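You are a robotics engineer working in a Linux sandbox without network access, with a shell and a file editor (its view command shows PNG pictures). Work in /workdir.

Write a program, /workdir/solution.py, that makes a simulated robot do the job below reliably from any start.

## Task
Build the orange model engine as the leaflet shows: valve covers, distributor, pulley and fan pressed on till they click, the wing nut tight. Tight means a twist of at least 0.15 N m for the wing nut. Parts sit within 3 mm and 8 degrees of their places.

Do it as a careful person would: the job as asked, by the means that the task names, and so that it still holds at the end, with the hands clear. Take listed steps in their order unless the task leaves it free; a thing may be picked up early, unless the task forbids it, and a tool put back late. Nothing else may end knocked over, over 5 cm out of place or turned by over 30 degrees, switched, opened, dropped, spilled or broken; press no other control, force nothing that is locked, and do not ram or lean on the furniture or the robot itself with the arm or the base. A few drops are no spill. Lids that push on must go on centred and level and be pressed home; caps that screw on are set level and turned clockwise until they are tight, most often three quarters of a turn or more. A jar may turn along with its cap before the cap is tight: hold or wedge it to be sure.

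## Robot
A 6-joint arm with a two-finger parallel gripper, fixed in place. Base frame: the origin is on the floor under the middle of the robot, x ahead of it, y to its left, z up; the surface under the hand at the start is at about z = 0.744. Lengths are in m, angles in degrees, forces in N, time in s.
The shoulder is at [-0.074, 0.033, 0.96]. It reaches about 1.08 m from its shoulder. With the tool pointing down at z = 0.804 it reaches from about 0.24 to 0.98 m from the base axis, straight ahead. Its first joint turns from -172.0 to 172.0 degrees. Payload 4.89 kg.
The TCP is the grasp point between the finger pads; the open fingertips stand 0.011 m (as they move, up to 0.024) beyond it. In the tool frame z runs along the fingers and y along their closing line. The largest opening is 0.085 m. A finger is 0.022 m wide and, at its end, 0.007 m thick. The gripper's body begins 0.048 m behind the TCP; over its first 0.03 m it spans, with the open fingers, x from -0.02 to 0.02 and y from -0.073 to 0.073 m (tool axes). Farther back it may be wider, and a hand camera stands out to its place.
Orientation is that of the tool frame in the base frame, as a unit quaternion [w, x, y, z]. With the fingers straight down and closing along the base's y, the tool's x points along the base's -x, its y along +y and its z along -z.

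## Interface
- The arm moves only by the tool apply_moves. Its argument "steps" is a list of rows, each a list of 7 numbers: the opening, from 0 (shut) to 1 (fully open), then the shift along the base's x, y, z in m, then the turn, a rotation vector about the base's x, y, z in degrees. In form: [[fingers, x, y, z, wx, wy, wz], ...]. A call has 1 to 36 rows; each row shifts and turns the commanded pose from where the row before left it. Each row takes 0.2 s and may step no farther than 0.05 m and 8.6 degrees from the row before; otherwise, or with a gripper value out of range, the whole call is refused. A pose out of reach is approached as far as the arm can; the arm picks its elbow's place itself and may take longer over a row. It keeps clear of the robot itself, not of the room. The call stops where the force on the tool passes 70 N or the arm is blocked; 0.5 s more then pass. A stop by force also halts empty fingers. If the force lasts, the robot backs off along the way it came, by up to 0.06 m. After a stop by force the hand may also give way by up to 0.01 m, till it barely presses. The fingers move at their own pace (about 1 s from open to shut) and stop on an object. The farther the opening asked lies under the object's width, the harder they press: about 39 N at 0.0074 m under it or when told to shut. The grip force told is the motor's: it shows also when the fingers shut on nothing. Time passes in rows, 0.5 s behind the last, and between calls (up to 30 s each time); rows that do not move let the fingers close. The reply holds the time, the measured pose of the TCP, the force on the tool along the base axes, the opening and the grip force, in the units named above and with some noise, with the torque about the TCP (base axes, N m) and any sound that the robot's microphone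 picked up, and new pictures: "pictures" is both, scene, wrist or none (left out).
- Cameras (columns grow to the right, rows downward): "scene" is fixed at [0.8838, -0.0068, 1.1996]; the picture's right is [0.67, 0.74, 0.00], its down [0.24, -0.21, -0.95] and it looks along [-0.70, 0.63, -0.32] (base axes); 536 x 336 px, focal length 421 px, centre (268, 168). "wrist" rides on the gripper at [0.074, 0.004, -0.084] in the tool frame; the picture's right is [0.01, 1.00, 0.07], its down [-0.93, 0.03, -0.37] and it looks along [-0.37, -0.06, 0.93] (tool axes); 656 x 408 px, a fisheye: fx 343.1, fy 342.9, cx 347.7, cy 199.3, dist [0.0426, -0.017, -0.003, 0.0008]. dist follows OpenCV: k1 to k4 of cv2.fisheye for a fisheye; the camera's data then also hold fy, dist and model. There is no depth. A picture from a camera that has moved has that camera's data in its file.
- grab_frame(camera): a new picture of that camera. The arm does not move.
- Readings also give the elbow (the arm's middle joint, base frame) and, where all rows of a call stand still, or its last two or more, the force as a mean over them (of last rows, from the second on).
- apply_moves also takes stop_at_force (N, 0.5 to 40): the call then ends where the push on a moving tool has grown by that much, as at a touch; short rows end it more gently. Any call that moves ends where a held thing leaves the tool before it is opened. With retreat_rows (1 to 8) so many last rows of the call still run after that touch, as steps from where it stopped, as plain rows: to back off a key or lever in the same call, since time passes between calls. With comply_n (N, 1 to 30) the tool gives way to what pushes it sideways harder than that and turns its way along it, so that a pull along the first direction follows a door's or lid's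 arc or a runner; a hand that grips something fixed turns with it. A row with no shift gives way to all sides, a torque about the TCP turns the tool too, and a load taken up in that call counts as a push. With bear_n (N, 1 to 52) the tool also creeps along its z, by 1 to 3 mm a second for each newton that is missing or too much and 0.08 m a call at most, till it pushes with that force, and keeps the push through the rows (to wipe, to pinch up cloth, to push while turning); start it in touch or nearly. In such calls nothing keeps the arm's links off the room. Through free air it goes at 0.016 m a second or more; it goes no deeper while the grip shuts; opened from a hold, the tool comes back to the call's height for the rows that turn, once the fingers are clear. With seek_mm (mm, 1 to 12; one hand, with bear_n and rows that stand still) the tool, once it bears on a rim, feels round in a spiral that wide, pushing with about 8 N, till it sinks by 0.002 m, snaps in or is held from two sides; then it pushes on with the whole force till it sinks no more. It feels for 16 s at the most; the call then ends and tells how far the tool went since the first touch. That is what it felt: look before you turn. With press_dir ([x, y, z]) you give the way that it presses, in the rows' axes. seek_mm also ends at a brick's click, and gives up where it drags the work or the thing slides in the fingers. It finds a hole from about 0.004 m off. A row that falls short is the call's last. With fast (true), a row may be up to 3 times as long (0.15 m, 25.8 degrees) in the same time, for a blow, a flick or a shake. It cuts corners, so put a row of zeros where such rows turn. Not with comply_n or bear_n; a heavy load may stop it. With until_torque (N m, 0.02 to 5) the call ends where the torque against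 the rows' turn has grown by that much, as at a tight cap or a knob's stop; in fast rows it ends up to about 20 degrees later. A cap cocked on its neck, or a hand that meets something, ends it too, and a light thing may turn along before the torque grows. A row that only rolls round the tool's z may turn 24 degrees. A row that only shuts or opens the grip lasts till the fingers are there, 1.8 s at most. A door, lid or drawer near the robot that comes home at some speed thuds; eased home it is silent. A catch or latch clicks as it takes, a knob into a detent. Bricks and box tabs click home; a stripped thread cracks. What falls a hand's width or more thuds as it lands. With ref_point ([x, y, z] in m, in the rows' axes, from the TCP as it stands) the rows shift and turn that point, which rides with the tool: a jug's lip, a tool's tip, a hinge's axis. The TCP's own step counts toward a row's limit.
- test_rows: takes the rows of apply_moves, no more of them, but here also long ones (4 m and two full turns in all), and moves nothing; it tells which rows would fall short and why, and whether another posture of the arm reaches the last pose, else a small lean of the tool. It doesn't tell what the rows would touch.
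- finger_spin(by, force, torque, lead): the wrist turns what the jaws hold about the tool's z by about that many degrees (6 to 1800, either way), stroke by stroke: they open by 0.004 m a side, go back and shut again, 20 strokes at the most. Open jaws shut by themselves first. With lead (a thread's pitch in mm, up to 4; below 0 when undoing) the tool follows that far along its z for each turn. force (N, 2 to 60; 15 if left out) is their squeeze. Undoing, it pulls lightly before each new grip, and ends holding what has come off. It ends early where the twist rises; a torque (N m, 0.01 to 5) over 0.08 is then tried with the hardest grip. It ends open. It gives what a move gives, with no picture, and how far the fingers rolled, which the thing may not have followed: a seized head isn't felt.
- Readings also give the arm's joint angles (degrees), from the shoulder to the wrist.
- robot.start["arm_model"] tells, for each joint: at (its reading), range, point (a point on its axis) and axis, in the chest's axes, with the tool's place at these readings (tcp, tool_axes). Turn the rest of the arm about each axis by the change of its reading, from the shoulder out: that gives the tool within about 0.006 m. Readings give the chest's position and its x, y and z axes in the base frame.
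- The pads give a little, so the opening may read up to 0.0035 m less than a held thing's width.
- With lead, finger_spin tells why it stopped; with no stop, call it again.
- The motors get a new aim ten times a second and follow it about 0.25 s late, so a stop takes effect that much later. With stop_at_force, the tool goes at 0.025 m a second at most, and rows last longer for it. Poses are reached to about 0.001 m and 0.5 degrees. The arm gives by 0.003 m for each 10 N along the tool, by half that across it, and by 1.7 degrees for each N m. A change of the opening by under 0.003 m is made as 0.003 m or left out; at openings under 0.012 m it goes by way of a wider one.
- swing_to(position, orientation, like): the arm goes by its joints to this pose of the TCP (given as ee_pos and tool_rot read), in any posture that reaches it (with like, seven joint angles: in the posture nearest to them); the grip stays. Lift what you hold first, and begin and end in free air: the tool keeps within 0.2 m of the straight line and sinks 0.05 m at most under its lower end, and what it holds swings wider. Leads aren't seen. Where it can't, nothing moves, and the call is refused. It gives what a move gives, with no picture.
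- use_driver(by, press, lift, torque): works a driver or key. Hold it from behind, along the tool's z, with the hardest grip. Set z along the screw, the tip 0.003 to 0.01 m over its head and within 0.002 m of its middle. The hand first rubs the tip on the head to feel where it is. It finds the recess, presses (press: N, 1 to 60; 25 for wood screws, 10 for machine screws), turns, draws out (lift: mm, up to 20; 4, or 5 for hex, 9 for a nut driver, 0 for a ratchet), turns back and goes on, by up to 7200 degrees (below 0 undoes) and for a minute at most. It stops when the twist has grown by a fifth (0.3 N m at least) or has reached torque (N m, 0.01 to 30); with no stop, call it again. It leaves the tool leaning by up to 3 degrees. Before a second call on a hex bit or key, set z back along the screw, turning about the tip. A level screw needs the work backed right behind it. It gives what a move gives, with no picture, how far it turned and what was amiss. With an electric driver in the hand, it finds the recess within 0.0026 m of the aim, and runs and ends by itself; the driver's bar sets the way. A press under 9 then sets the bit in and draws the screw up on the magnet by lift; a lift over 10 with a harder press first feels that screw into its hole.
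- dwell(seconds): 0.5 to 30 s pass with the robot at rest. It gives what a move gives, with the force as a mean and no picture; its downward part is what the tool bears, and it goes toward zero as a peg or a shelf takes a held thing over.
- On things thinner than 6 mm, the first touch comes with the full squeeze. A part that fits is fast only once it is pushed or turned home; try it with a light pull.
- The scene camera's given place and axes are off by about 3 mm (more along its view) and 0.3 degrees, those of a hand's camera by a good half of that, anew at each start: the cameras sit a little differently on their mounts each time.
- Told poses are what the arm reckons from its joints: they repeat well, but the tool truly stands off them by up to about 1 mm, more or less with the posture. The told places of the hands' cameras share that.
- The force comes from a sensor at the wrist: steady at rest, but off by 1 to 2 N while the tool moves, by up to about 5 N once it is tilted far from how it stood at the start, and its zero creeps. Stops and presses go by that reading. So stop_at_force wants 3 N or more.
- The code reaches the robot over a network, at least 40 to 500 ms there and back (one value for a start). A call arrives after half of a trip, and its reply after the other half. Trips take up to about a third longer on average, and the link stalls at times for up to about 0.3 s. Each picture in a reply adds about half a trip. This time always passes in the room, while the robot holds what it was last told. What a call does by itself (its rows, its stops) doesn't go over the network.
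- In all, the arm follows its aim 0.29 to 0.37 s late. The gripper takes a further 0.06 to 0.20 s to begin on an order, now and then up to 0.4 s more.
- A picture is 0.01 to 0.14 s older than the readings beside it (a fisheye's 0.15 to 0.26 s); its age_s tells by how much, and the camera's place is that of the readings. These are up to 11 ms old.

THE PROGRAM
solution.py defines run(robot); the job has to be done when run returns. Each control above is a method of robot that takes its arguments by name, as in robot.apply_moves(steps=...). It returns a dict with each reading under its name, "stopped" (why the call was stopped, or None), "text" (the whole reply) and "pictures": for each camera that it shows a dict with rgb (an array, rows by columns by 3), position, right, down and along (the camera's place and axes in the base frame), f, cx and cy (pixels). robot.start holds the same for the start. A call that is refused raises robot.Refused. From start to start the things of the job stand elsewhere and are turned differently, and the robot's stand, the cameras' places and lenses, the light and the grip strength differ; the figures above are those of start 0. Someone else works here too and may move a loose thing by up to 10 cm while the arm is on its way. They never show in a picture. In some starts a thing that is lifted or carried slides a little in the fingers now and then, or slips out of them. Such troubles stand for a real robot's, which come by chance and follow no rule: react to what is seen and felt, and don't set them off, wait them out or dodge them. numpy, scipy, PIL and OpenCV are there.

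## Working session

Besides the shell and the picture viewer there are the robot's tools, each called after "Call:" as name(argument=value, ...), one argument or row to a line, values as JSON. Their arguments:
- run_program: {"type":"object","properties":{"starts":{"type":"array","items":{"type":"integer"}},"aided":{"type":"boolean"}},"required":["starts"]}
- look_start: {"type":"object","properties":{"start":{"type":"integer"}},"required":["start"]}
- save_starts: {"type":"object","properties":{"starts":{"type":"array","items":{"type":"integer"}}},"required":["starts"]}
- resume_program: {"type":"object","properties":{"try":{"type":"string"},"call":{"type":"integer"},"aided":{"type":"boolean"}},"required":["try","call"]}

Start 0 reads:
t: 0.0
ee_pos: [0.051, 0.5223, 1.139]
tool_rot: [0.0, -0.001, 1.0, 0.001]
wrist_force: [0.0, 0.0, 0.0]
wrist_torque: [0.0, 0.0, 0.0]
opening: 0.0851
grasp_force: 0.1
joint angles: [76.1, 1.7, 0.0, 88.9, 90.6, 89.9, 76.0]
elbow: [0.056, 0.014, 1.3849]
chest position: [0.0, 0.0001, 0.96]
chest axes: [[1.0, 0.0, 0.0], [0.0, 1.0, 0.0], [0.0, 0.0, 1.0]]
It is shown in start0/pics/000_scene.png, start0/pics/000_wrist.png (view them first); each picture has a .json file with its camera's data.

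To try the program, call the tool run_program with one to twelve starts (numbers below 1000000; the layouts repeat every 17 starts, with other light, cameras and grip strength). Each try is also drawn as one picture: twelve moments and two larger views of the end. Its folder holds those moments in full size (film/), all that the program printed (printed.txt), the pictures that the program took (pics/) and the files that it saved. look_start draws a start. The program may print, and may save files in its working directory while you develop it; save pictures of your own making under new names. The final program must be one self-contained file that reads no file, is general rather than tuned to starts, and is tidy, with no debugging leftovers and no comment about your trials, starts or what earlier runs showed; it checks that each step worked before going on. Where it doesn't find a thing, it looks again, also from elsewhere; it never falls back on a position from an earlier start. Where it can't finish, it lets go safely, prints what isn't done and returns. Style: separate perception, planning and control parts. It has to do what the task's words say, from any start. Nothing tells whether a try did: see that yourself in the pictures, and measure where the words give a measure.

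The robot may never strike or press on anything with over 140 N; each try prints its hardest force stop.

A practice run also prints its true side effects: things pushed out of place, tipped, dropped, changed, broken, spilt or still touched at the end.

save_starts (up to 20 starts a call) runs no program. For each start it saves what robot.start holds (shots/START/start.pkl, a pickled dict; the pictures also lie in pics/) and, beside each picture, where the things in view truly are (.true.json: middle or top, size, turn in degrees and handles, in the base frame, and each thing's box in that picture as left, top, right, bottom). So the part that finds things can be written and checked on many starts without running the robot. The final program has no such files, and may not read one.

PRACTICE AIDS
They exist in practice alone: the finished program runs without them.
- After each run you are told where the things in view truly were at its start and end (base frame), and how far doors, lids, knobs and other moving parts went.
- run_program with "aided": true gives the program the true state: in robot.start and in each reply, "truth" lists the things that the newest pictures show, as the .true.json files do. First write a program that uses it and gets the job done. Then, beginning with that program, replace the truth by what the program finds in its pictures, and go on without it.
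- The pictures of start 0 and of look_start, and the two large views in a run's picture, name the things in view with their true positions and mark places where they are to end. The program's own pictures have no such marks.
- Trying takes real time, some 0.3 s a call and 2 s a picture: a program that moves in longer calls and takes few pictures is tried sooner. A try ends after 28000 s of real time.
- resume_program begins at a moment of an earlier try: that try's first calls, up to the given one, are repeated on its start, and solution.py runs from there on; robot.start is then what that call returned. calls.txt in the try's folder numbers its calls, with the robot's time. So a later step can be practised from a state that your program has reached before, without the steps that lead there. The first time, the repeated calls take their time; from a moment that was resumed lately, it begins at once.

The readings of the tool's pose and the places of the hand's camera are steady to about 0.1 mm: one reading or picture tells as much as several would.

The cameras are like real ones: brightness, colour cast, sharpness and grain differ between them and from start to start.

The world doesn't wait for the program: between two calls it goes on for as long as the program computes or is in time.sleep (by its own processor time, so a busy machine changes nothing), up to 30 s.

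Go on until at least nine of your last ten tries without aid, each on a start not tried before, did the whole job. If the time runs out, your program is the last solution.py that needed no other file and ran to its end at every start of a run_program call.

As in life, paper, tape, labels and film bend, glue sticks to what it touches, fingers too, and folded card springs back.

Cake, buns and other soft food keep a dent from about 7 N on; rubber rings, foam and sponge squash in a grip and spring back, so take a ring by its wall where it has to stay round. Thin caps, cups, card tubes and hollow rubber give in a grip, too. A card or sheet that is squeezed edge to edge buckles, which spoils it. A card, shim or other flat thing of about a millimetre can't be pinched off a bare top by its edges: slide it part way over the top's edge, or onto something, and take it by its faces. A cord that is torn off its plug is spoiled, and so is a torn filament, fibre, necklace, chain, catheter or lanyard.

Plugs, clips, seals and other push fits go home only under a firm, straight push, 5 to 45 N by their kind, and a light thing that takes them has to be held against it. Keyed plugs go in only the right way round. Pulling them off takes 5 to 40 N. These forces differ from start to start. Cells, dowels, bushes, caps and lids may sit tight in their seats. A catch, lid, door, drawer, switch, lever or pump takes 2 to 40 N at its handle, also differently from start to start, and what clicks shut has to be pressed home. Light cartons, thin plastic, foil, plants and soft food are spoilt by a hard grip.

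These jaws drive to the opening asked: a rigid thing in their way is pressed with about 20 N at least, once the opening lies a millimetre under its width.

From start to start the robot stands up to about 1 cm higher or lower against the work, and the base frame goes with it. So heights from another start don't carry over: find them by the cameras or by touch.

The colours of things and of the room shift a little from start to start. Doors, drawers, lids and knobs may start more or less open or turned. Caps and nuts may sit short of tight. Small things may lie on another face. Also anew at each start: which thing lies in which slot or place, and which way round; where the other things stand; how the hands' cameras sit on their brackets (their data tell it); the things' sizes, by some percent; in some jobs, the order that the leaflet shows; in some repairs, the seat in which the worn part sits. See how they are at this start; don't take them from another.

```bash
cd /workdir; ls -laR . | head -50; cat start0/pics/*.json; nproc; free -g; python3 -c "import cv2, scipy, numpy; print(cv2.__version__, scipy.__version__, numpy.__version__)"; pip list 2>/dev/null
```

```text
.:
total 16
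drwxr-xr-x  4 agent agent 4096 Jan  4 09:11 .
drwxr-xr-x 22 root  root  4096 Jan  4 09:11 ..
drwxr-xr-x  2 agent agent 4096 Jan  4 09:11 pics
drwxr-xr-x  3 agent agent 4096 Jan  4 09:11 start0

./pics:
total 8
drwxr-xr-x 2 agent agent 4096 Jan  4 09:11 .
drwxr-xr-x 4 agent agent 4096 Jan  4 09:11 ..

./start0:
total 12
drwxr-xr-x 3 agent agent 4096 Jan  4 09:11 .
drwxr-xr-x 4 agent agent 4096 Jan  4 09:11 ..
drwxr-xr-x 2 agent agent 4096 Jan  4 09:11 pics

./start0/pics:
total 768
drwxr-xr-x 2 agent agent   4096 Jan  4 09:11 .
drwxr-xr-x 3 agent agent   4096 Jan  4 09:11 ..
-rw-r--r-- 1 agent agent    197 Jan  1  1970 000_scene.json
-rw-r--r-- 1 agent agent 374145 Jan  1  1970 000_scene.png
-rw-r--r-- 1 agent agent    274 Jan  1  1970 000_wrist.json
-rw-r--r-- 1 agent agent 391089 Jan  1  1970 000_wrist.png
{"position": [0.8838, -0.0068, 1.1996], "right": [0.6678, 0.7443, 0.0], "down": [0.2388, -0.2143, -0.9471], "along": [-0.705, 0.6325, -0.3208], "f": 421.4, "cx": 268.0, "cy": 168.0, "age_s": 0.114}{"position": [-0.0224, 0.5268, 1.2236], "right": [-0.009, 0.9976, -0.0685], "down": [0.9294, 0.0336, 0.3675], "along": [0.369, -0.0603, -0.9274], "f": 343.1, "cx": 347.7, "cy": 199.3, "fy": 342.9, "dist": [0.0426, -0.017, -0.003, 0.0008], "model": "fisheye", "age_s": 0.166}2
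               total        used        free      shared  buff/cache   available
Mem:               3           0           3           0           0           3
Swap:              0           0           0
4.12.0 1.16.1 2.3.5
```

View /workdir/start0/pics/000_scene.png

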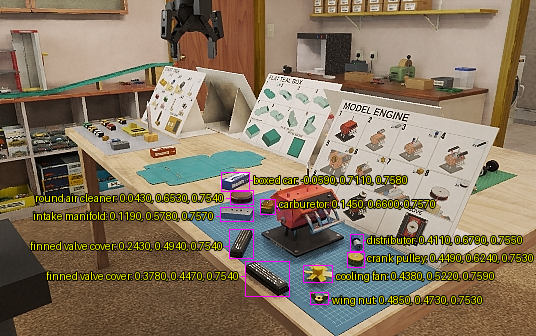

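View /workdir/start0/pics/000_wrist.png

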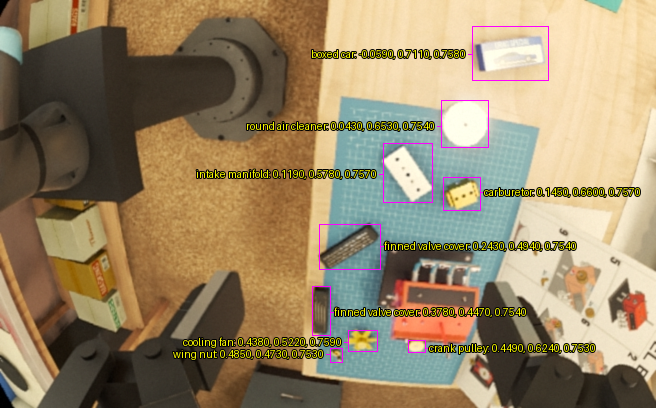

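Call:
save_starts(
  starts=[0,1,2,3,4,5,6,7,8,9,10,11,12,13,14,15,16],
)

```text
shots/0: start.pkl, pics/000_scene.true.json, pics/000_wrist.true.json
shots/1: start.pkl, pics/000_scene.true.json, pics/000_wrist.true.json
shots/2: start.pkl, pics/000_scene.true.json, pics/000_wrist.true.json
shots/3: start.pkl, pics/000_scene.true.json, pics/000_wrist.true.json
shots/4: start.pkl, pics/000_scene.true.json, pics/000_wrist.true.json
shots/5: start.pkl, pics/000_scene.true.json, pics/000_wrist.true.json
shots/6: start.pkl, pics/000_scene.true.json, pics/000_wrist.true.json
shots/7: start.pkl, pics/000_scene.true.json, pics/000_wrist.true.json
shots/8: start.pkl, pics/000_scene.true.json, pics/000_wrist.true.json
shots/9: start.pkl, pics/000_scene.true.json, pics/000_wrist.true.json
shots/10: start.pkl, pics/000_scene.true.json, pics/000_wrist.true.json
shots/11: start.pkl, pics/000_scene.true.json, pics/000_wrist.true.json
shots/12: start.pkl, pics/000_scene.true.json, pics/000_wrist.true.json
shots/13: start.pkl, pics/000_scene.true.json, pics/000_wrist.true.json
shots/14: start.pkl, pics/000_scene.true.json, pics/000_wrist.true.json
shots/15: start.pkl, pics/000_scene.true.json, pics/000_wrist.true.json
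shots/16: start.pkl, pics/000_scene.true.json, pics/000_wrist.true.json
```

```bash
cd /workdir; mkdir -p tmp; python3 -c "
import cv2,numpy as np
ims=[cv2.imread(f'shots/{i}/pics/000_scene.png') for i in range(17)]
ims.append(ims[0]*0)
cv2.imwrite('tmp/a.png',np.vstack([np.hstack(ims[i*3:i*3+3]) for i in range(3)]))
cv2.imwrite('tmp/b.png',np.vstack([np.hstack(ims[i*3:i*3+3]) for i in range(3,6)]))
cv2.imwrite('tmp/c.png',cv2.resize(ims[0][80:320,200:520],None,fx=5,fy=5,interpolation=cv2.INTER_CUBIC))
"
```

```text
(no output)
```

View /workdir/tmp/a.png

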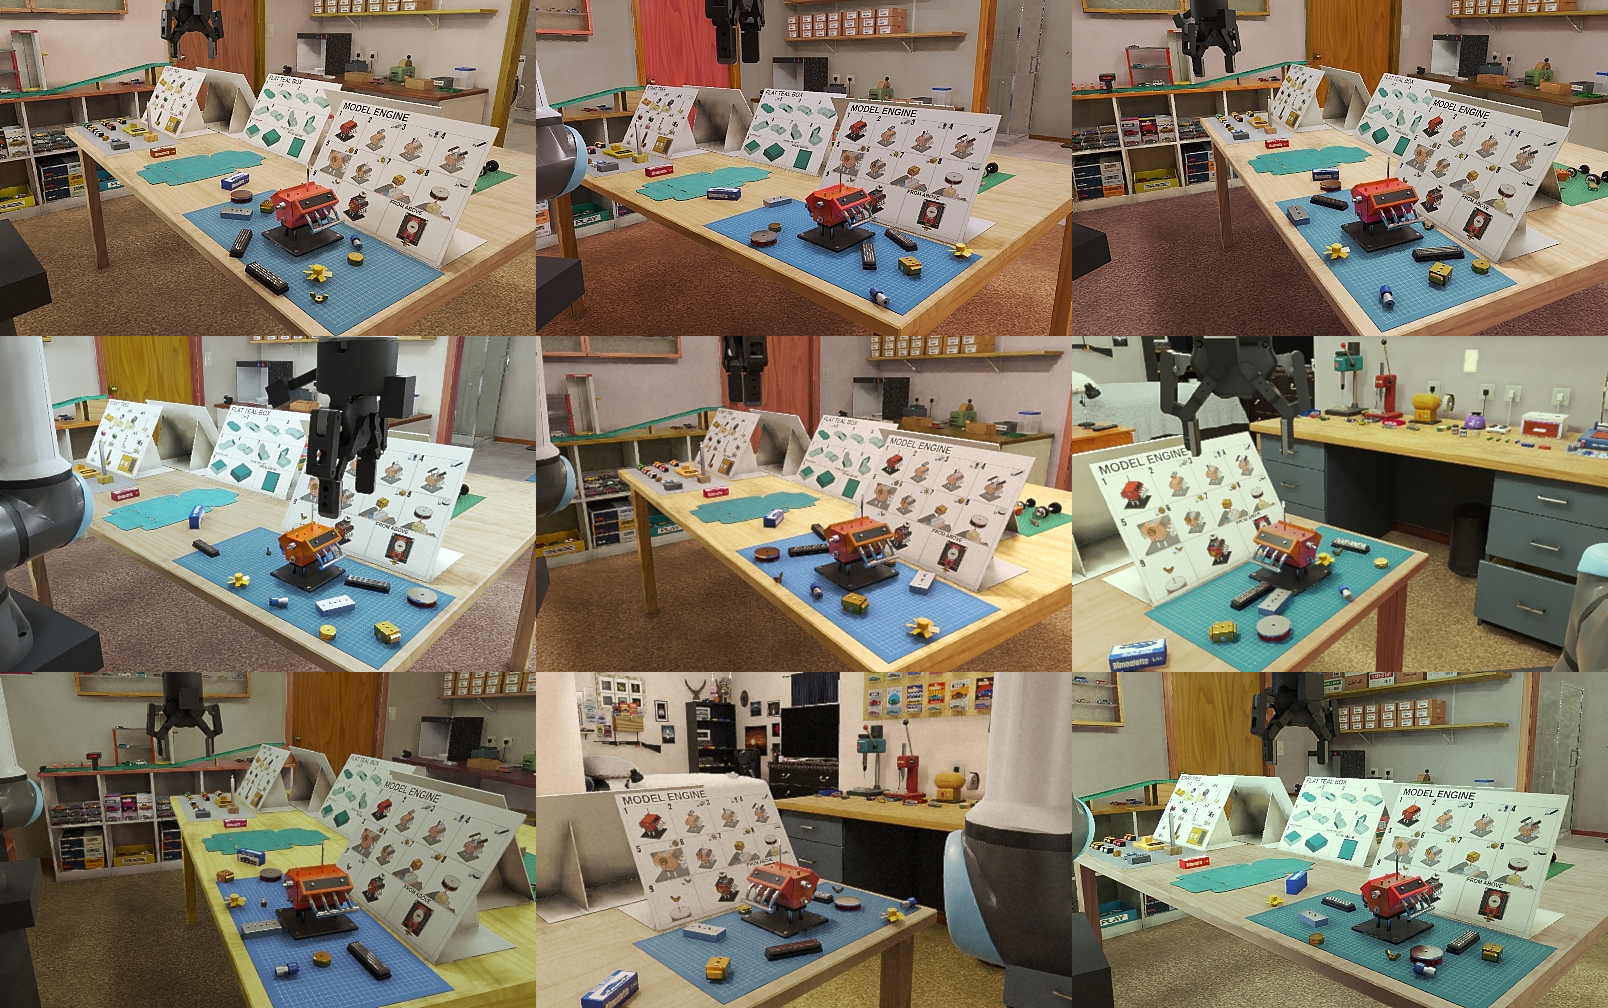

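View /workdir/tmp/b.png

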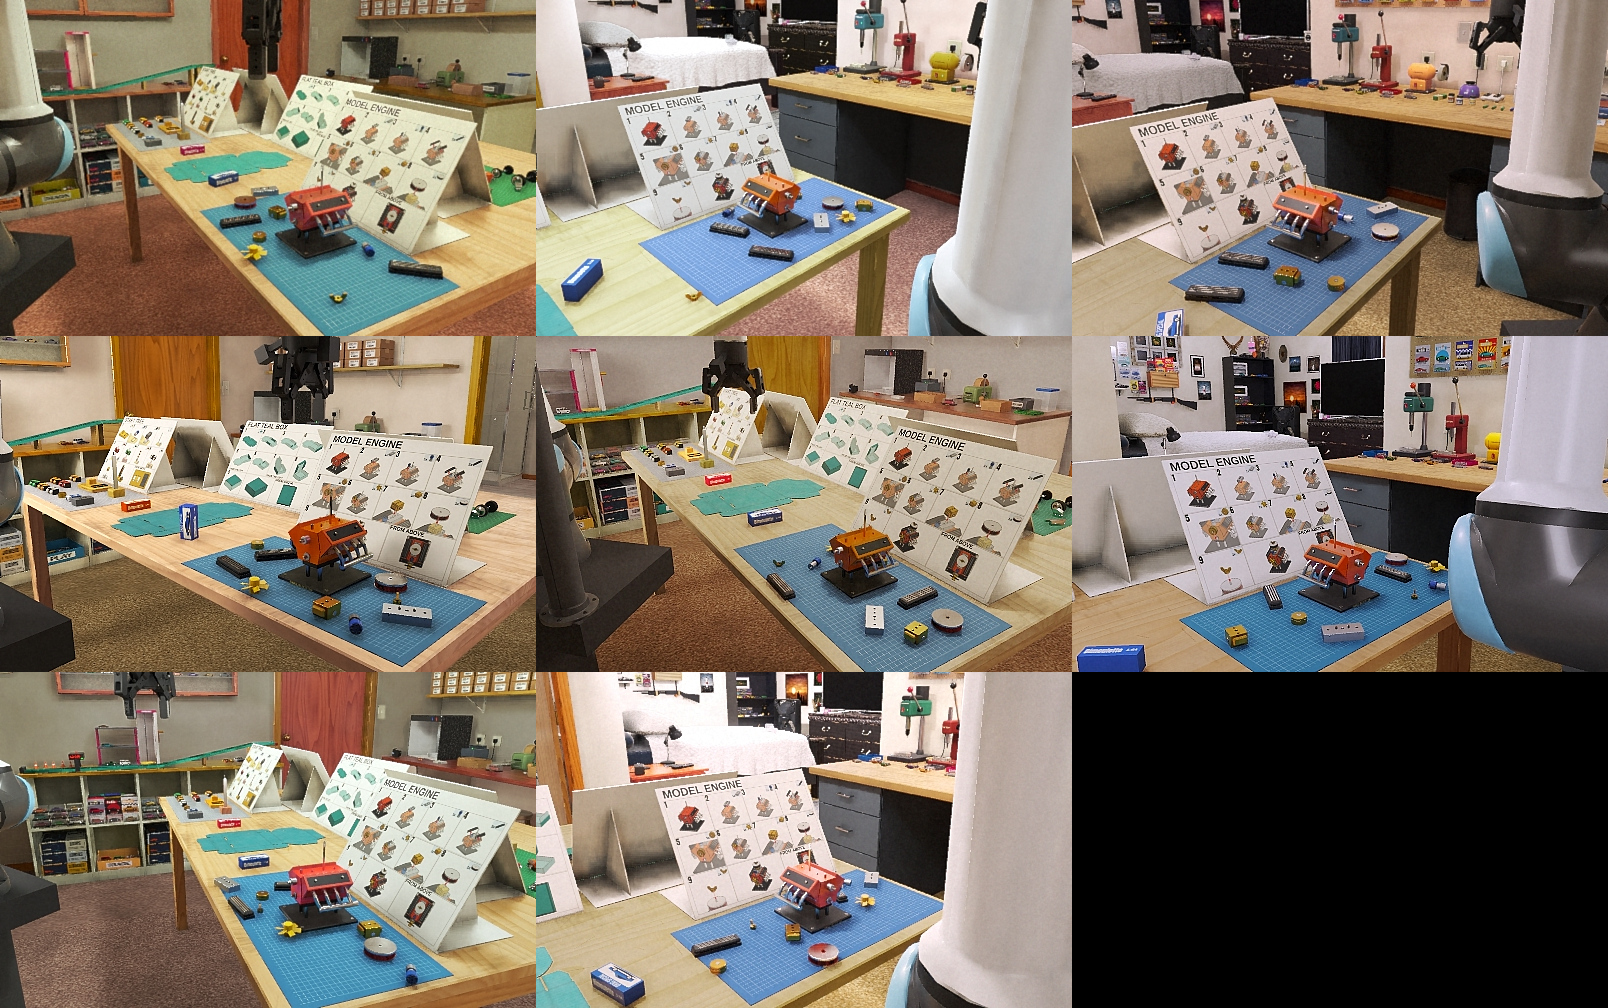

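View /workdir/tmp/c.png

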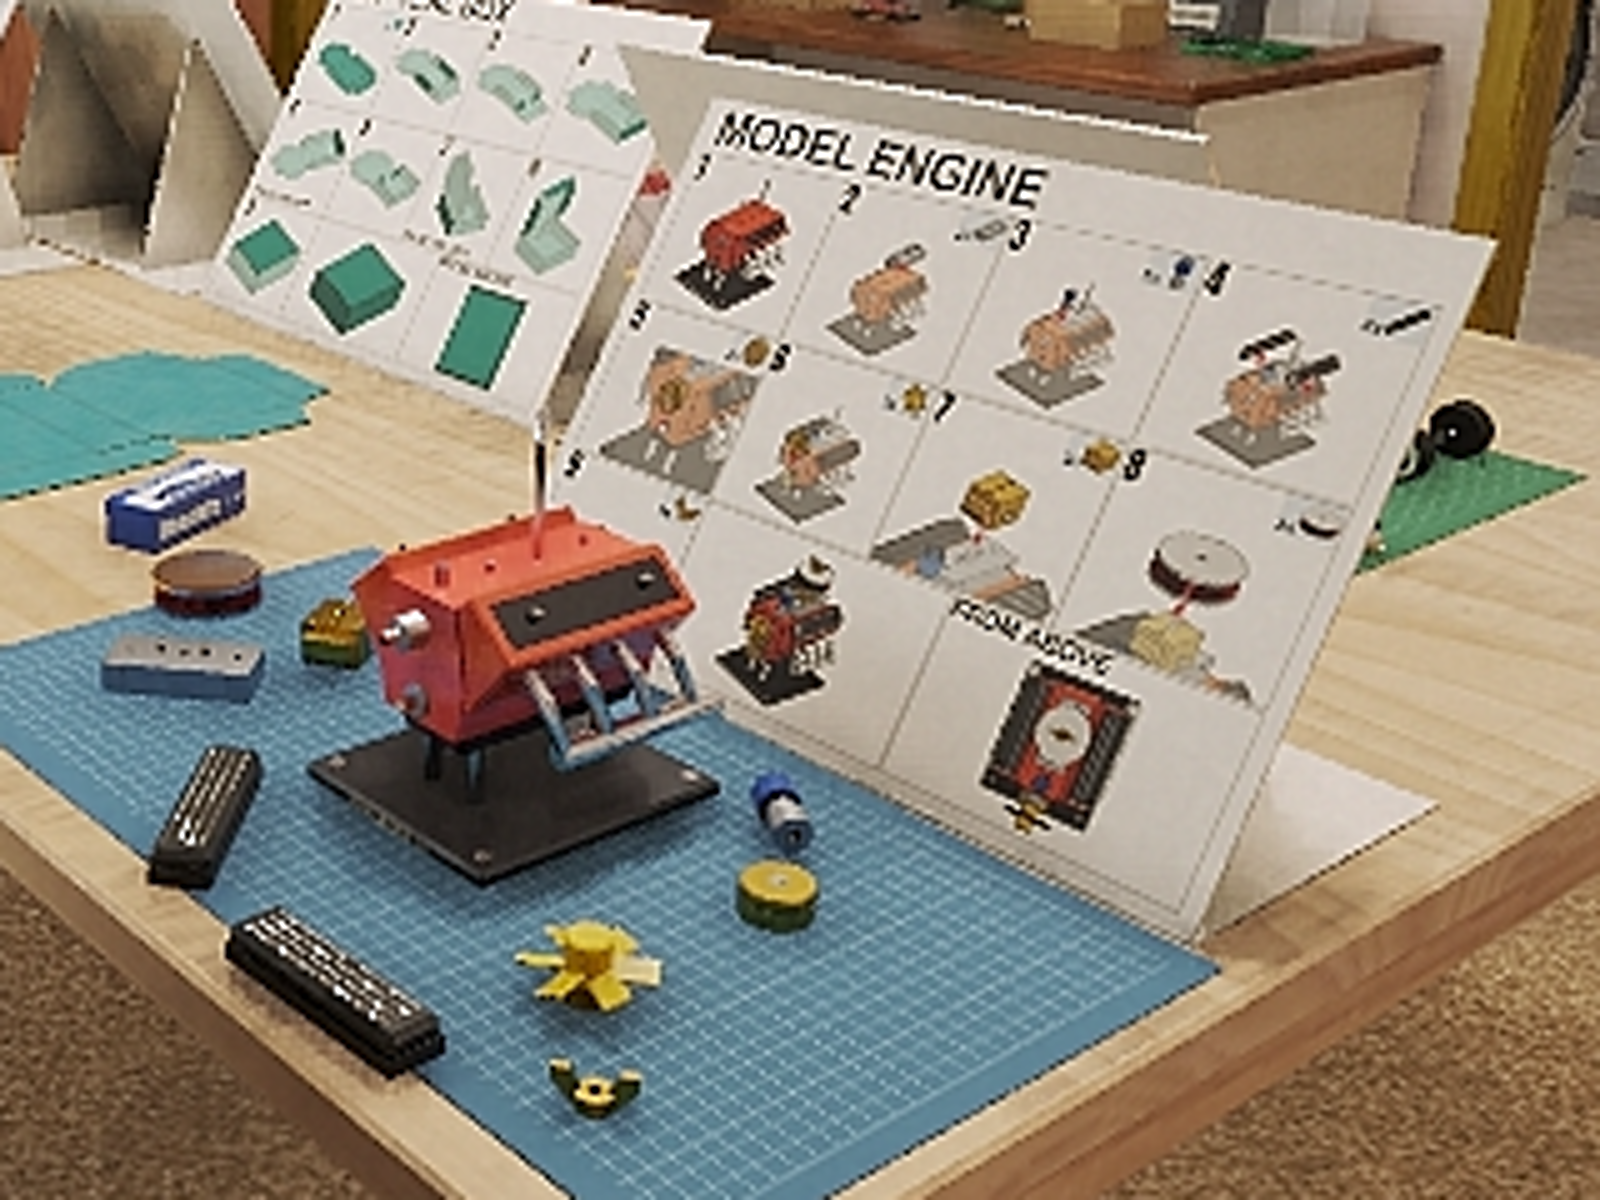

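```bash
cd /workdir; python3 -c "
import cv2,numpy as np,json,pickle
ims=[cv2.resize(cv2.imread(f'shots/{i}/pics/000_wrist.png'),None,fx=.6,fy=.6,interpolation=cv2.INTER_AREA) for i in range(1,17)]
cv2.imwrite('tmp/a.png',np.vstack([np.hstack(ims[i*4:i*4+4]) for i in range(4)]))
from collections import defaultdict
T=defaultdict(list)
for i in range(17):
    d=pickle.load(open(f'shots/{i}/start.pkl','rb'))
    print(i,d['ee_pos'],d['tool_rot'],d['joint angles'],d['pictures']['scene']['position'],d['pictures']['scene']['f'],d['pictures']['wrist']['f'])
    seen=set()
    for c in ['scene','wrist']:
        for t in json.load(open(f'shots/{i}/pics/000_{c}.true.json'))['things']:
            k=(t['name'],tuple(t['centre']))
            if k in seen: continue
            seen.add(k); T[t['name']].append((i,t['centre'],t['size'],t['yaw'],t['tilt'],t['foot_top_z']))
for n in T:
    print(n)
    if n in ('distributor','wing nut','cooling fan'):
        for r in T[n]: print('  ',*r)
    else:
        print('  sizes',set(tuple(r[2]) for r in T[n]),'tilts',set(r[4] for r in T[n]),len(T[n]))
"
```

```text
0 [0.051, 0.5223, 1.139] [0.0, -0.001, 1.0, 0.001] [76.1, 1.7, 0.0, 88.9, 90.6, 89.9, 76.0] [ 0.8838 -0.0068  1.1996] 421.4 343.1
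1 [0.4934, 0.0142, 1.1385] [0.0, -0.001, 1.0, 0.0] [-16.1, -10.8, 0.0, 100.4, 89.6, 90.0, -16.2] [ 0.6562 -0.5077  1.1346] 449.0 322.7
2 [0.2713, 0.3654, 1.1058] [0.001, -0.001, 1.0, 0.0] [41.5, -12.4, 0.0, 106.4, 94.1, 90.1, 41.4] [ 0.9106 -0.3128  1.195 ] 405.7 330.3
3 [0.5215, 0.2051, 1.0584] [0.0, 0.0, 1.0, 0.0] [8.6, 0.6, 0.0, 101.9, 102.5, 90.0, 8.6] [ 0.6936 -0.2155  1.2   ] 445.2 352.5
4 [0.5126, -0.3317, 1.1531] [0.001, -0.001, 1.0, 0.0] [-50.1, 7.1, 0.0, 80.9, 88.1, 90.0, -50.1] [ 0.3863 -0.8978  1.1838] 443.7 351.0
5 [0.1476, 0.4222, 1.1339] [0.0, 0.0, 1.0, 0.0] [60.2, -11.1, 0.0, 101.3, 90.2, 90.0, 60.2] [-0.332   0.3746  1.2356] 452.9 338.8Traceback (most recent call last):
  File "<string>", line 15, in <module>
    seen.add(k); T[t['name']].append((i,t['centre'],t['size'],t['yaw'],t['tilt'],t['foot_top_z']))
                                                    ~^^^^^^^^
KeyError: 'size'
```

View /workdir/tmp/a.png

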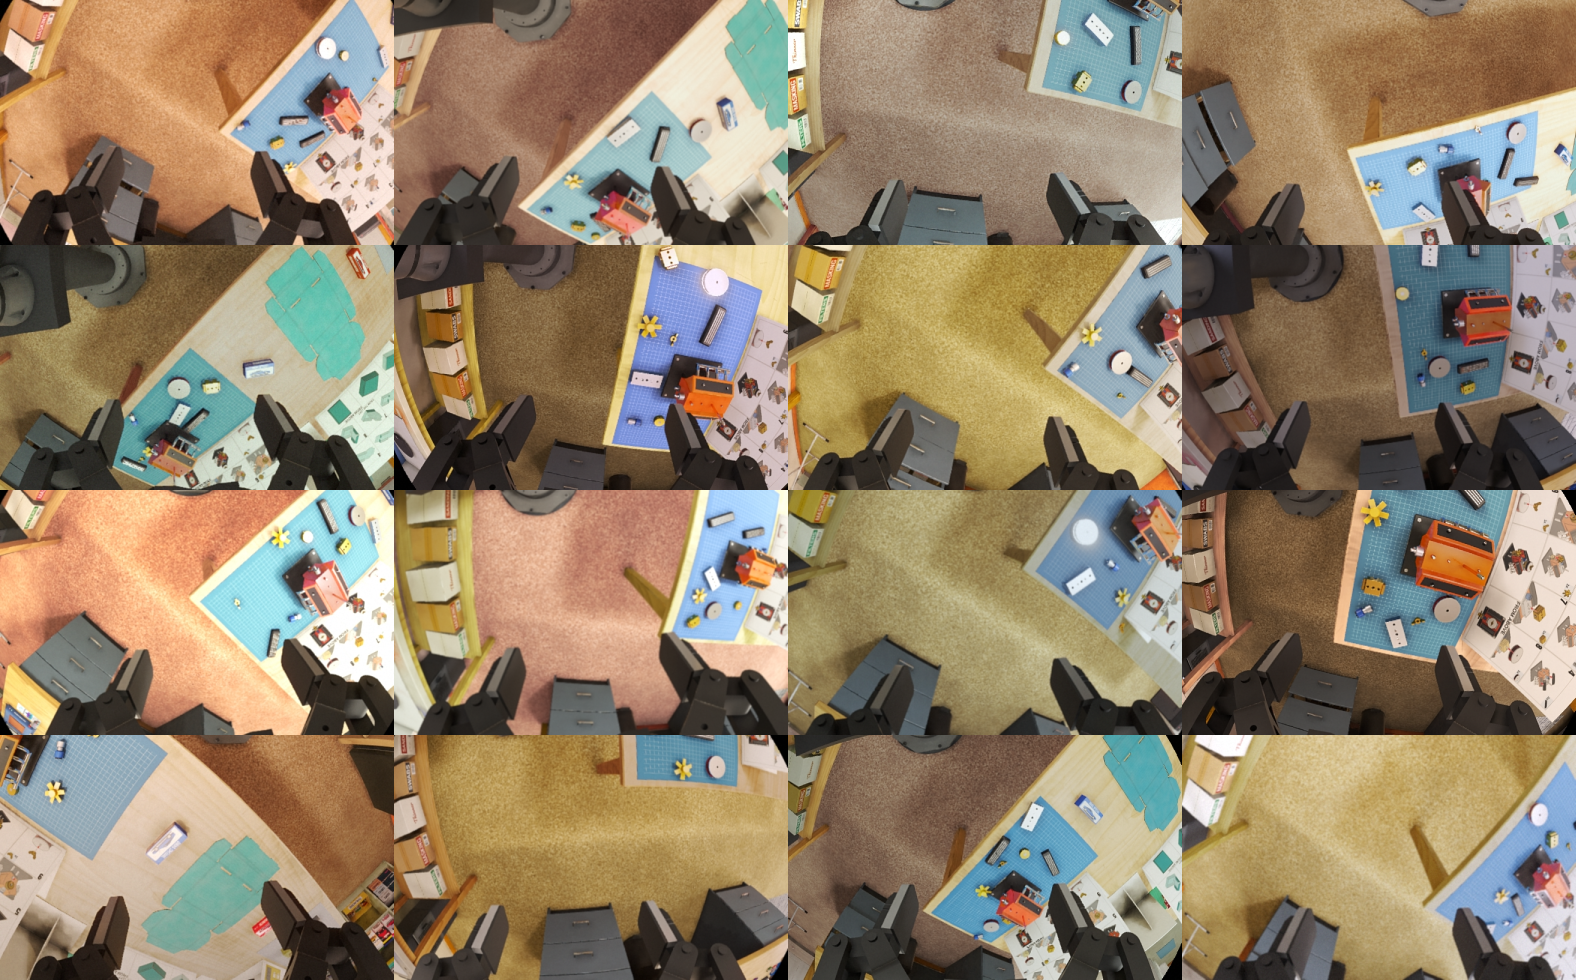

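Call:
look_start(
  start=3,
)

```text
t: 0.0
ee_pos: [0.5215, 0.2051, 1.0584]
tool_rot: [0.0, 0.0, 1.0, 0.0]
wrist_force: [0.0, 0.0, 0.0]
wrist_torque: [0.0, 0.0, 0.0]
opening: 0.0852
grasp_force: 0.1
joint angles: [8.6, 0.6, 0.0, 101.9, 102.5, 90.0, 8.6]
elbow: [0.0631, 0.0079, 1.3851]
chest position: [0.0, 0.0002, 0.9598]
chest axes: [[1.0, -0.0004, 0.0], [0.0004, 1.0, 0.0], [0.0, 0.0, 1.0]]
pictures: runs/002_start3/pics/000_scene.png, runs/002_start3/pics/000_wrist.png
```

```bash
cd /workdir; python3 -c "
import cv2,numpy as np,json,pickle
from collections import defaultdict
from scipy.spatial.transform import Rotation as R
np.set_printoptions(precision=3,suppress=True,linewidth=200)
T=defaultdict(list)
for i in range(17):
    d=pickle.load(open(f'shots/{i}/start.pkl','rb'))
    w=d['pictures']['wrist']; q=d['tool_rot']; M=R.from_quat(q[1:]+q[:1]).as_matrix()
    print(i,d['ee_pos'],d['joint angles'][0],w['f'],w['cx'],w['cy'],M.T@(w['position']-d['ee_pos']),M.T@w['along'])
    seen=set()
    for c in ['scene','wrist']:
        for t in json.load(open(f'shots/{i}/pics/000_{c}.true.json'))['things']:
            k=(t['name'],tuple(t['centre']))
            if k in seen: continue
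            if 'size' not in t: print(t); continue
            seen.add(k); T[t['name']].append((i,t['centre'],t['size'],t['yaw'],t['tilt'],t['foot_top_z']))
for n in T:
    print(n)
    if n in ('distributor','wing nut'):
        for r in T[n]: print('  ',*r)
    else:
        print('  sizes',set(tuple(r[2]) for r in T[n]),'tilts',set(r[4] for r in T[n]),len(T[n]))
"
```

```text
0 [0.051, 0.5223, 1.139] 76.1 343.1 347.7 199.3 [ 0.073  0.005 -0.085] [-0.369 -0.063  0.927]
1 [0.4934, 0.0142, 1.1385] -16.1 322.7 335.7 203.6 [ 0.079  0.003 -0.083] [-0.469  0.045  0.882]
2 [0.2713, 0.3654, 1.1058] 41.5 330.3 325.1 204.8 [ 0.076 -0.002 -0.085] [-0.406  0.011  0.914]
3 [0.5215, 0.2051, 1.0584] 8.6 352.5 324.0 207.0 [ 0.077 -0.004 -0.085] [-0.361  0.063  0.93 ]
4 [0.5126, -0.3317, 1.1531] -50.1 351.0 333.5 211.6 [ 0.08   0.006 -0.086] [-0.359  0.003  0.933]
5 [0.1476, 0.4222, 1.1339] 60.2 338.8 320.0 210.1 [ 0.076 -0.004 -0.088] [-0.454  0.046  0.89 ]
{'name': 'flat teal box right front ear', 'centre': [0.145, 0.652, 0.748], 'handles': [[0.128, 0.639, 0.748]], 'moves': 'turns', 'axis': [-0.74, 0.68, 0.0], 'pivot': [0.164, 0.671, 0.748], 'now': -0.0, 'shut_open': [90.0, 0.0]}
{'name': 'flat teal box right front ear', 'centre': [0.145, 0.652, 0.748], 'handles': [[0.128, 0.639, 0.748]], 'moves': 'turns', 'axis': [-0.74, 0.68, 0.0], 'pivot': [0.164, 0.671, 0.748], 'now': -0.0, 'shut_open': [90.0, 0.0], 'box': [440, 85, 477, 130]}
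6 [0.2494, 0.4596, 1.0975] 51.9 319.9 344.0 193.0 [ 0.077  0.006 -0.083] [-0.408 -0.065  0.911]
7 [0.5595, 0.0343, 1.0837] -11.6 338.1 325.4 216.2 [ 0.082  0.004 -0.084] [-0.453 -0.034  0.891]
8 [0.1855, 0.4201, 1.0789] 55.6 316.0 332.2 205.8 [ 0.082 -0.002 -0.085] [-0.453  0.053  0.89 ]
9 [0.56, 0.0198, 1.1335] -13.3 315.2 330.3 197.4 [ 0.072 -0.003 -0.083] [-0.376 -0.038  0.926]
10 [0.3989, 0.1988, 1.1409] 10.5 327.8 323.7 200.3 [ 0.072 -0.001 -0.082] [-0.414  0.013  0.91 ]
11 [0.6403, -0.0106, 1.114] -14.4 326.2 322.4 207.9 [ 0.074  0.004 -0.084] [-0.35   0.003  0.936]
12 [0.3379, 0.4671, 1.0826] 45.0 321.1 314.7 204.4 [ 0.072  0.006 -0.081] [-0.446 -0.054  0.893]
13 [0.384, -0.289, 1.0657] -59.6 329.5 320.3 215.0 [ 0.077 -0.004 -0.082] [-0.494  0.054  0.868]
{'name': 'flat teal box right front ear', 'centre': [0.505, -0.208, 0.742], 'handles': [[0.493, -0.19, 0.742]], 'moves': 'turns', 'axis': [0.69, 0.72, 0.0], 'pivot': [0.524, -0.227, 0.742], 'now': -0.0, 'shut_open': [90.0, 0.0], 'box': [183, 174, 206, 181]}
{'name': 'flat teal box right side', 'centre': [0.572, -0.272, 0.742], 'moves': 'turns', 'axis': [-0.72, 0.69, 0.0], 'pivot': [0.587, -0.257, 0.742], 'now': 0.0, 'shut_open': [90.0, 0.0], 'box': [200, 165, 246, 178]}
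{'name': 'flat teal box wall top', 'centre': [0.557, -0.121, 0.742], 'moves': 'turns', 'axis': [0.69, 0.72, 0.0], 'pivot': [0.559, -0.124, 0.742], 'now': -0.0, 'shut_open': [90.0, 0.0], 'box': [166, 162, 185, 177]}
{'name': 'flat teal box inner wall', 'centre': [0.539, -0.104, 0.742], 'handles': [[0.53, -0.095, 0.742]], 'moves': 'turns', 'axis': [0.69, 0.72, 0.0], 'pivot': [0.554, -0.119, 0.742], 'now': 0.0, 'shut_open': [90.0, 0.0], 'box': [154, 162, 183, 180]}
{'name': 'flat teal box front wall', 'centre': [0.575, -0.139, 0.742], 'moves': 'turns', 'axis': [0.69, 0.72, 0.0], 'pivot': [0.59, -0.154, 0.742], 'now': -0.0, 'shut_open': [90.0, 0.0], 'box': [167, 159, 199, 177]}
{'name': 'flat teal box right back ear', 'centre': [0.637, -0.335, 0.742], 'handles': [[0.653, -0.344, 0.742]], 'moves': 'turns', 'axis': [-0.69, -0.72, 0.0], 'pivot': [0.619, -0.318, 0.742], 'now': 0.0, 'shut_open': [90.0, 0.0], 'box': [240, 162, 258, 169]}
{'name': 'flat teal box right front ear', 'centre': [0.505, -0.208, 0.742], 'handles': [[0.493, -0.19, 0.742]], 'moves': 'turns', 'axis': [0.69, 0.72, 0.0], 'pivot': [0.524, -0.227, 0.742], 'now': -0.0, 'shut_open': [90.0, 0.0], 'box': [342, 171, 389, 212]}
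{'name': 'flat teal box right side', 'centre': [0.572, -0.272, 0.742], 'moves': 'turns', 'axis': [-0.72, 0.69, 0.0], 'pivot': [0.587, -0.257, 0.742], 'now': 0.0, 'shut_open': [90.0, 0.0], 'box': [282, 196, 363, 272]}
{'name': 'flat teal box wall top', 'centre': [0.557, -0.121, 0.742], 'moves': 'turns', 'axis': [0.69, 0.72, 0.0], 'pivot': [0.559, -0.124, 0.742], 'now': -0.0, 'shut_open': [90.0, 0.0], 'box': [387, 187, 449, 244]}
{'name': 'flat teal box inner wall', 'centre': [0.539, -0.104, 0.742], 'handles': [[0.53, -0.095, 0.742]], 'moves': 'turns', 'axis': [0.69, 0.72, 0.0], 'pivot': [0.554, -0.119, 0.742], 'now': 0.0, 'shut_open': [90.0, 0.0], 'box': [390, 167, 467, 241]}
{'name': 'flat teal box front wall', 'centre': [0.575, -0.139, 0.742], 'moves': 'turns', 'axis': [0.69, 0.72, 0.0], 'pivot': [0.59, -0.154, 0.742], 'now': -0.0, 'shut_open': [90.0, 0.0], 'box': [364, 189, 445, 263]}
{'name': 'flat teal box right back ear', 'centre': [0.637, -0.335, 0.742], 'handles': [[0.653, -0.344, 0.742]], 'moves': 'turns', 'axis': [-0.69, -0.72, 0.0], 'pivot': [0.619, -0.318, 0.742], 'now': 0.0, 'shut_open': [90.0, 0.0], 'box': [269, 259, 301, 289]}
14 [0.5556, 0.3134, 1.0749] 19.1 329.4 313.4 205.1 [ 0.08   0.002 -0.085] [-0.406  0.057  0.912]
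15 [0.3138, 0.2969, 1.1603] 29.4 332.5 308.3 198.0 [ 0.082 -0.001 -0.084] [-0.496 -0.038  0.867]
16 [0.5481, -0.0618, 1.097] -23.0 346.8 330.8 206.7 [ 0.081 -0.001 -0.083] [-0.414 -0.01   0.91 ]
intake manifold
  sizes {(0.036, 0.076, 0.022), (0.034, 0.071, 0.021), (0.033, 0.07, 0.02), (0.036, 0.077, 0.023), (0.032, 0.068, 0.02), (0.034, 0.073, 0.021), (0.031, 0.067, 0.019), (0.035, 0.074, 0.022), (0.033, 0.069, 0.02), (0.037, 0.078, 0.023), (0.032, 0.069, 0.02), (0.036, 0.077, 0.022), (0.036, 0.075, 0.022)} tilts {0, 2} 17
carburetor
  sizes {(0.032, 0.048, 0.023), (0.03, 0.045, 0.022), (0.032, 0.049, 0.023), (0.029, 0.044, 0.021), (0.028, 0.044, 0.021), (0.03, 0.046, 0.022), (0.032, 0.05, 0.024), (0.028, 0.042, 0.02), (0.028, 0.043, 0.02), (0.031, 0.048, 0.023), (0.029, 0.045, 0.021), (0.032, 0.049, 0.024), (0.031, 0.047, 0.023)} tilts {0} 17
round air cleaner
  sizes {(0.061, 0.061, 0.018), (0.055, 0.055, 0.016), (0.062, 0.062, 0.018), (0.063, 0.063, 0.018), (0.056, 0.056, 0.016), (0.054, 0.054, 0.016), (0.059, 0.059, 0.017), (0.056, 0.056, 0.017), (0.057, 0.057, 0.017), (0.06, 0.06, 0.017)} tilts {0, 2} 17
distributor
   0 [0.411, 0.679, 0.755] [0.02, 0.02, 0.036] -38.0 86 [0.744, 0.766]
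   1 [0.669, 0.16, 0.756] [0.019, 0.019, 0.034] -57.0 86 [0.746, 0.766]
   2 [0.719, 0.252, 0.754] [0.02, 0.02, 0.037] -57.0 86 [0.743, 0.766]
   3 [0.302, 0.425, 0.746] [0.018, 0.018, 0.032] 38.0 86 [0.736, 0.756]
   4 [0.685, -0.155, 0.758] [0.02, 0.02, 0.036] -97.0 86 [0.746, 0.769]
   5 [0.464, 0.267, 0.757] [0.019, 0.019, 0.035] -166.0 86 [0.747, 0.768]
   6 [0.55, 0.538, 0.757] [0.02, 0.02, 0.036] -99.0 86 [0.746, 0.768]
   7 [0.669, 0.237, 0.744] [0.02, 0.02, 0.036] 136.0 86 [0.733, 0.755]
   8 [0.349, 0.55, 0.747] [0.018, 0.018, 0.032] 22.0 86 [0.737, 0.757]
   9 [0.733, 0.277, 0.745] [0.019, 0.019, 0.035] 104.0 86 [0.734, 0.756]
   10 [0.406, 0.788, 0.749] [0.018, 0.018, 0.033] 11.0 86 [0.739, 0.759]
   11 [0.615, 0.339, 0.748] [0.02, 0.02, 0.036] -118.0 86 [0.737, 0.759]
   12 [0.463, 0.435, 0.761] [0.021, 0.021, 0.037] 121.0 86 [0.749, 0.772]
   13 [0.249, -0.515, 0.751] [0.018, 0.018, 0.031] 161.0 86 [0.741, 0.761]
   14 [0.369, 0.49, 0.753] [0.018, 0.018, 0.031] -66.0 86 [0.743, 0.763]
   15 [0.9, 0.287, 0.744] [0.019, 0.019, 0.034] 107.0 86 [0.734, 0.755]
   16 [0.884, 0.331, 0.748] [0.018, 0.018, 0.033] -106.0 86 [0.738, 0.759]
finned valve cover
  sizes {(0.025, 0.093, 0.016), (0.025, 0.092, 0.015), (0.026, 0.097, 0.016), (0.028, 0.103, 0.017), (0.028, 0.102, 0.017), (0.024, 0.089, 0.015), (0.026, 0.095, 0.016), (0.027, 0.098, 0.016), (0.025, 0.091, 0.015), (0.028, 0.104, 0.017), (0.027, 0.101, 0.017)} tilts {0} 34
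crank pulley
  sizes {(0.028, 0.028, 0.013), (0.029, 0.029, 0.014), (0.031, 0.031, 0.015), (0.029, 0.029, 0.013), (0.03, 0.03, 0.014), (0.031, 0.031, 0.014), (0.032, 0.032, 0.015)} tilts {0} 17
cooling fan
  sizes {(0.052, 0.051, 0.027), (0.049, 0.047, 0.025), (0.055, 0.053, 0.028), (0.047, 0.046, 0.024), (0.049, 0.048, 0.025), (0.05, 0.049, 0.026), (0.051, 0.05, 0.026), (0.054, 0.052, 0.027), (0.05, 0.048, 0.025), (0.048, 0.047, 0.025), (0.054, 0.053, 0.028), (0.055, 0.054, 0.028), (0.053, 0.052, 0.027)} tilts {0} 17
wing nut
   0 [0.485, 0.473, 0.753] [0.031, 0.014, 0.016] -148.0 0 [0.746, 0.761]
   1 [0.482, 0.611, 0.754] [0.03, 0.013, 0.015] -97.0 0 [0.747, 0.762]
   2 [0.711, 0.547, 0.752] [0.032, 0.014, 0.016] 164.0 0 [0.744, 0.761]
   3 [0.161, 0.605, 0.744] [0.028, 0.012, 0.014] -47.0 0 [0.737, 0.751]
   4 [0.63, -0.069, 0.756] [0.032, 0.014, 0.016] -139.0 0 [0.748, 0.764]
   5 [0.655, 0.264, 0.755] [0.031, 0.014, 0.015] 119.0 0 [0.748, 0.763]
   6 [0.298, 0.608, 0.755] [0.032, 0.014, 0.016] 163.0 0 [0.747, 0.763]
   7 [0.743, 0.409, 0.742] [0.032, 0.014, 0.016] 83.0 0 [0.734, 0.75]
   8 [0.274, 0.547, 0.745] [0.029, 0.013, 0.014] 19.0 0 [0.738, 0.752]
   9 [0.674, 0.101, 0.743] [0.031, 0.014, 0.015] -159.0 0 [0.735, 0.751]
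   10 [0.126, 0.623, 0.746] [0.029, 0.013, 0.014] 140.0 0 [0.739, 0.753]
   11 [0.8, 0.415, 0.745] [0.032, 0.014, 0.016] -172.0 0 [0.737, 0.753]
   12 [0.482, 0.563, 0.759] [0.032, 0.014, 0.016] -69.0 0 [0.751, 0.767]
   13 [0.235, -0.436, 0.749] [0.028, 0.012, 0.014] 92.0 0 [0.742, 0.756]
   14 [0.299, 0.494, 0.751] [0.028, 0.012, 0.014] 38.0 0 [0.744, 0.758]
   15 [0.551, 0.36, 0.742] [0.03, 0.013, 0.015] 128.0 0 [0.735, 0.75]
   16 [0.62, 0.488, 0.747] [0.029, 0.013, 0.015] -143.0 0 [0.739, 0.754]
boxed car
  sizes {(0.09, 0.038, 0.028), (0.091, 0.038, 0.028)} tilts {0} 2
model engine leaflet
  sizes {(0.42, 0.193, 0.265)} tilts {0} 1
```

View /workdir/runs/002_start3/pics/000_scene.png

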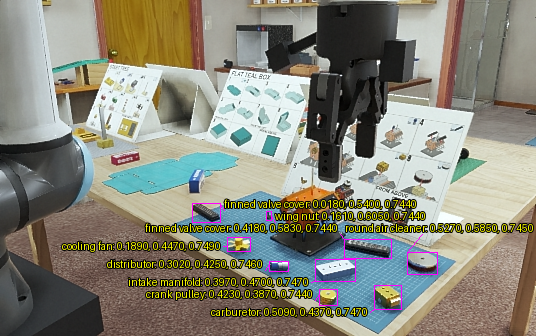

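```bash
cd /workdir; mkdir -p dev; cat > dev/base.py <<'EOF'
import numpy as np, cv2, pickle, json, time
from scipy.spatial.transform import Rotation as Rot
np.set_printoptions(precision=4, suppress=True, linewidth=200)
def unit(v):
    v=np.asarray(v,float); return v/np.linalg.norm(v,axis=-1,keepdims=True)
def q2m(q): return Rot.from_quat([q[1],q[2],q[3],q[0]]).as_matrix()
def m2q(m):
    q=Rot.from_matrix(m).as_quat(); return [float(q[3]),float(q[0]),float(q[1]),float(q[2])]
def rz(a): return Rot.from_euler('z',a,degrees=True).as_matrix()
def rx(a): return Rot.from_euler('x',a,degrees=True).as_matrix()
def ry(a): return Rot.from_euler('y',a,degrees=True).as_matrix()
DOWN=np.diag([-1.,1,-1])
class Cam:
    def __init__(s,d,rgb=None):
        s.p=np.array(d['position'],float)
        M=np.array([d['right'],d['down'],d['along']],float).T
        u,_,v=np.linalg.svd(M); s.R=u@v
        s.f=np.array([d['f'],d.get('fy',d['f'])]); s.c=np.array([d['cx'],d['cy']])
        s.k=np.array(d['dist']) if d.get('model')=='fisheye' else None
        s.rgb=d.get('rgb',rgb)
    def proj(s,P):
        q=(np.asarray(P,float)-s.p)@s.R
        if s.k is None: return q[...,:2]/q[...,2:]*s.f+s.c
        r=np.hypot(q[...,0],q[...,1])+1e-12; t=np.arctan2(r,q[...,2]); t2=t*t
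        td=t*(1+t2*(s.k[0]+t2*(s.k[1]+t2*(s.k[2]+t2*s.k[3]))))
        return q[...,:2]*(td/r)[...,None]*s.f+s.c
    def ray(s,uv):
        m=(np.asarray(uv,float)-s.c)/s.f
        if s.k is None: return unit(np.concatenate([m,np.ones(m.shape[:-1]+(1,))],-1))@s.R.T
        td=np.linalg.norm(m,axis=-1)+1e-12; t=td.copy()
        for _ in range(10):
            t2=t*t; t=td/(1+t2*(s.k[0]+t2*(s.k[1]+t2*(s.k[2]+t2*s.k[3]))))
        return np.concatenate([m*(np.sin(t)/td)[...,None],np.cos(t)[...,None]],-1)@s.R.T
    def onz(s,uv,z):
        d=s.ray(uv); return s.p+d*((z-s.p[2])/d[...,2])[...,None]
def loadcam(path):
    d=json.load(open(path+'.json')); return Cam(d,cv2.imread(path+'.png')[...,::-1].copy())
def tri(obs):
    A=np.zeros((3,3)); b=np.zeros(3)
    for c,uv in obs:
        d=c.ray(uv); M=np.eye(3)-np.outer(d,d); A+=M; b+=M@c.p
    return np.linalg.solve(A,b)
class Arm:
    def __init__(s,robot):
        s.r=robot; s.take(robot.start); s.g=min(1,s.last['opening']/0.085)
        s.cp=s.p.copy(); s.cR=s.R.copy()
        if 'wrist' not in robot.start.get('pictures',{}): s.take(robot.grab_frame(camera='wrist'))
        c=Cam(s.last['pictures']['wrist']); s.camp=s.R.T@(c.p-s.p); s.camR=s.R.T@c.R
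    def take(s,o):
        s.last=o
        if 'ee_pos' in o: s.p=np.array(o['ee_pos']); s.R=q2m(o['tool_rot'])
        return o
    def rows(s,p,R,g,step=0.045,turn=8.0):
        d=np.asarray(p)-s.cp; w=Rot.from_matrix(R@s.cR.T).as_rotvec(degrees=True)
        n=max(1,int(np.ceil(max(np.linalg.norm(d)/step,np.linalg.norm(w)/turn))))
        return [[float(g),*map(float,d/n),*map(float,w/n)]]*n
    def go(s,p,R=None,g=None,step=0.045,turn=8.0,still=0,**kw):
        R=s.cR if R is None else R
        if g is not None: s.g=g
        rows=s.rows(p,R,s.g,step,turn)+[[s.g,0,0,0,0,0,0]]*still
        while rows:
            o=s.take(s.r.apply_moves(steps=rows[:36],**kw)); rows=rows[36:]
            if o['stopped']: print('STOP',o['stopped']); s.cp=s.p.copy(); s.cR=s.R.copy(); return o
        s.cp=np.array(p,float); s.cR=R
        return o
    def campose(s,eye,target,down):
        a=unit(np.asarray(target)-eye); r=unit(np.cross(down,a)); d=np.cross(a,r)
        R=np.array([r,d,a]).T@s.camR.T
        return np.asarray(eye)-R@s.camp,R
    def pic(s,cam='wrist'):
        o=s.r.grab_frame(camera=cam); return Cam(o['pictures'][cam])
EOF
python3 -c "
import sys; sys.path.insert(0,'dev')
from base import *
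s=loadcam('shots/0/pics/000_scene')
f=lambda x,y:(200+(x+.5)/5-.5,80+(y+.5)/5-.5)
for p in [(308,768),(484,878),(718,787)]: print(s.onz(f(*p),0.752))
for p in [(1195,945),(720,705),(1218,968),(372,547)]: print(s.onz(f(*p),0.745))
"; grep -l "model engine leaflet" shots/*/pics/*.true.json | xargs grep -o '{"name": "model engine leaflet[^}]*}'
```

```text
[0.2337 0.5557 0.752 ]
[0.355 0.546 0.752]
[0.3696 0.68   0.752 ]
[0.5699 0.7269 0.745 ]
[0.3088 0.7587 0.745 ]
[0.5838 0.718  0.745 ]
[0.0394 0.7744 0.745 ]
shots/12/pics/000_scene.true.json:{"name": "model engine leaflet", "centre": [0.338, 0.821, 0.882], "size": [0.42, 0.193, 0.265], "yaw": -10.0, "tilt": 0, "foot_top_z": [0.749, 1.015], "box": [296, 97, 493, 252]}
shots/12/pics/000_wrist.true.json:{"name": "model engine leaflet", "centre": [0.338, 0.821, 0.882], "size": [0.42, 0.193, 0.265], "yaw": -10.0, "tilt": 0, "foot_top_z": [0.749, 1.015], "box": [431, -86, 677, 437]}
```

```bash
cd /workdir; cat > dev/e1.py <<'EOF'
def run(robot):
    a=Arm(robot)
    E=np.array([0.30,0.618,0.745]); Y=rz(-5)
    W=lambda *v: E+Y@np.array(v,float)
    def shot(eye,tgt,down):
        p,R=a.campose(W(*eye),W(*tgt),Y@np.array(down,float))
        print('tcp',Y.T@(p-E))
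        o=a.go(p,R); robot.dwell(seconds=0.5); a.pic(); print(o['text'])
    a.go(W(0,-0.15,0.38),rz(85)@DOWN)
    shot((0,-0.08,0.50),(0,0.03,0),(0,1,0))
    shot((0,-0.06,0.36),(0,0.0,0.12),(0,1,0))
    # leaflet
    a.go(W(0,-0.15,0.36),rz(85)@DOWN)
    shot((-0.1,0.0,0.31),(-0.1,0.24,0.18),(0,1,1))
    shot((0.1,0.0,0.31),(0.1,0.24,0.18),(0,1,1))
    shot((0.14,0.0,0.22),(0.1,0.19,0.08),(0,1,1))
    a.go(W(0.1,-0.1,0.33),rz(85)@DOWN)
    shot((0,-0.2,0.27),(0,-0.03,0.10),(0,1,0))
    a.go(W(0,-0.1,0.30),rz(85)@DOWN)
    shot((-0.15,0,0.29),(0,0,0.10),(1,0,0))
    a.go(W(0,-0.05,0.30),rz(85)@DOWN)
    shot((0.15,0,0.29),(0,0,0.10),(-1,0,0))
EOF
cat dev/base.py dev/e1.py > solution.py
```

```text
(no output)
```

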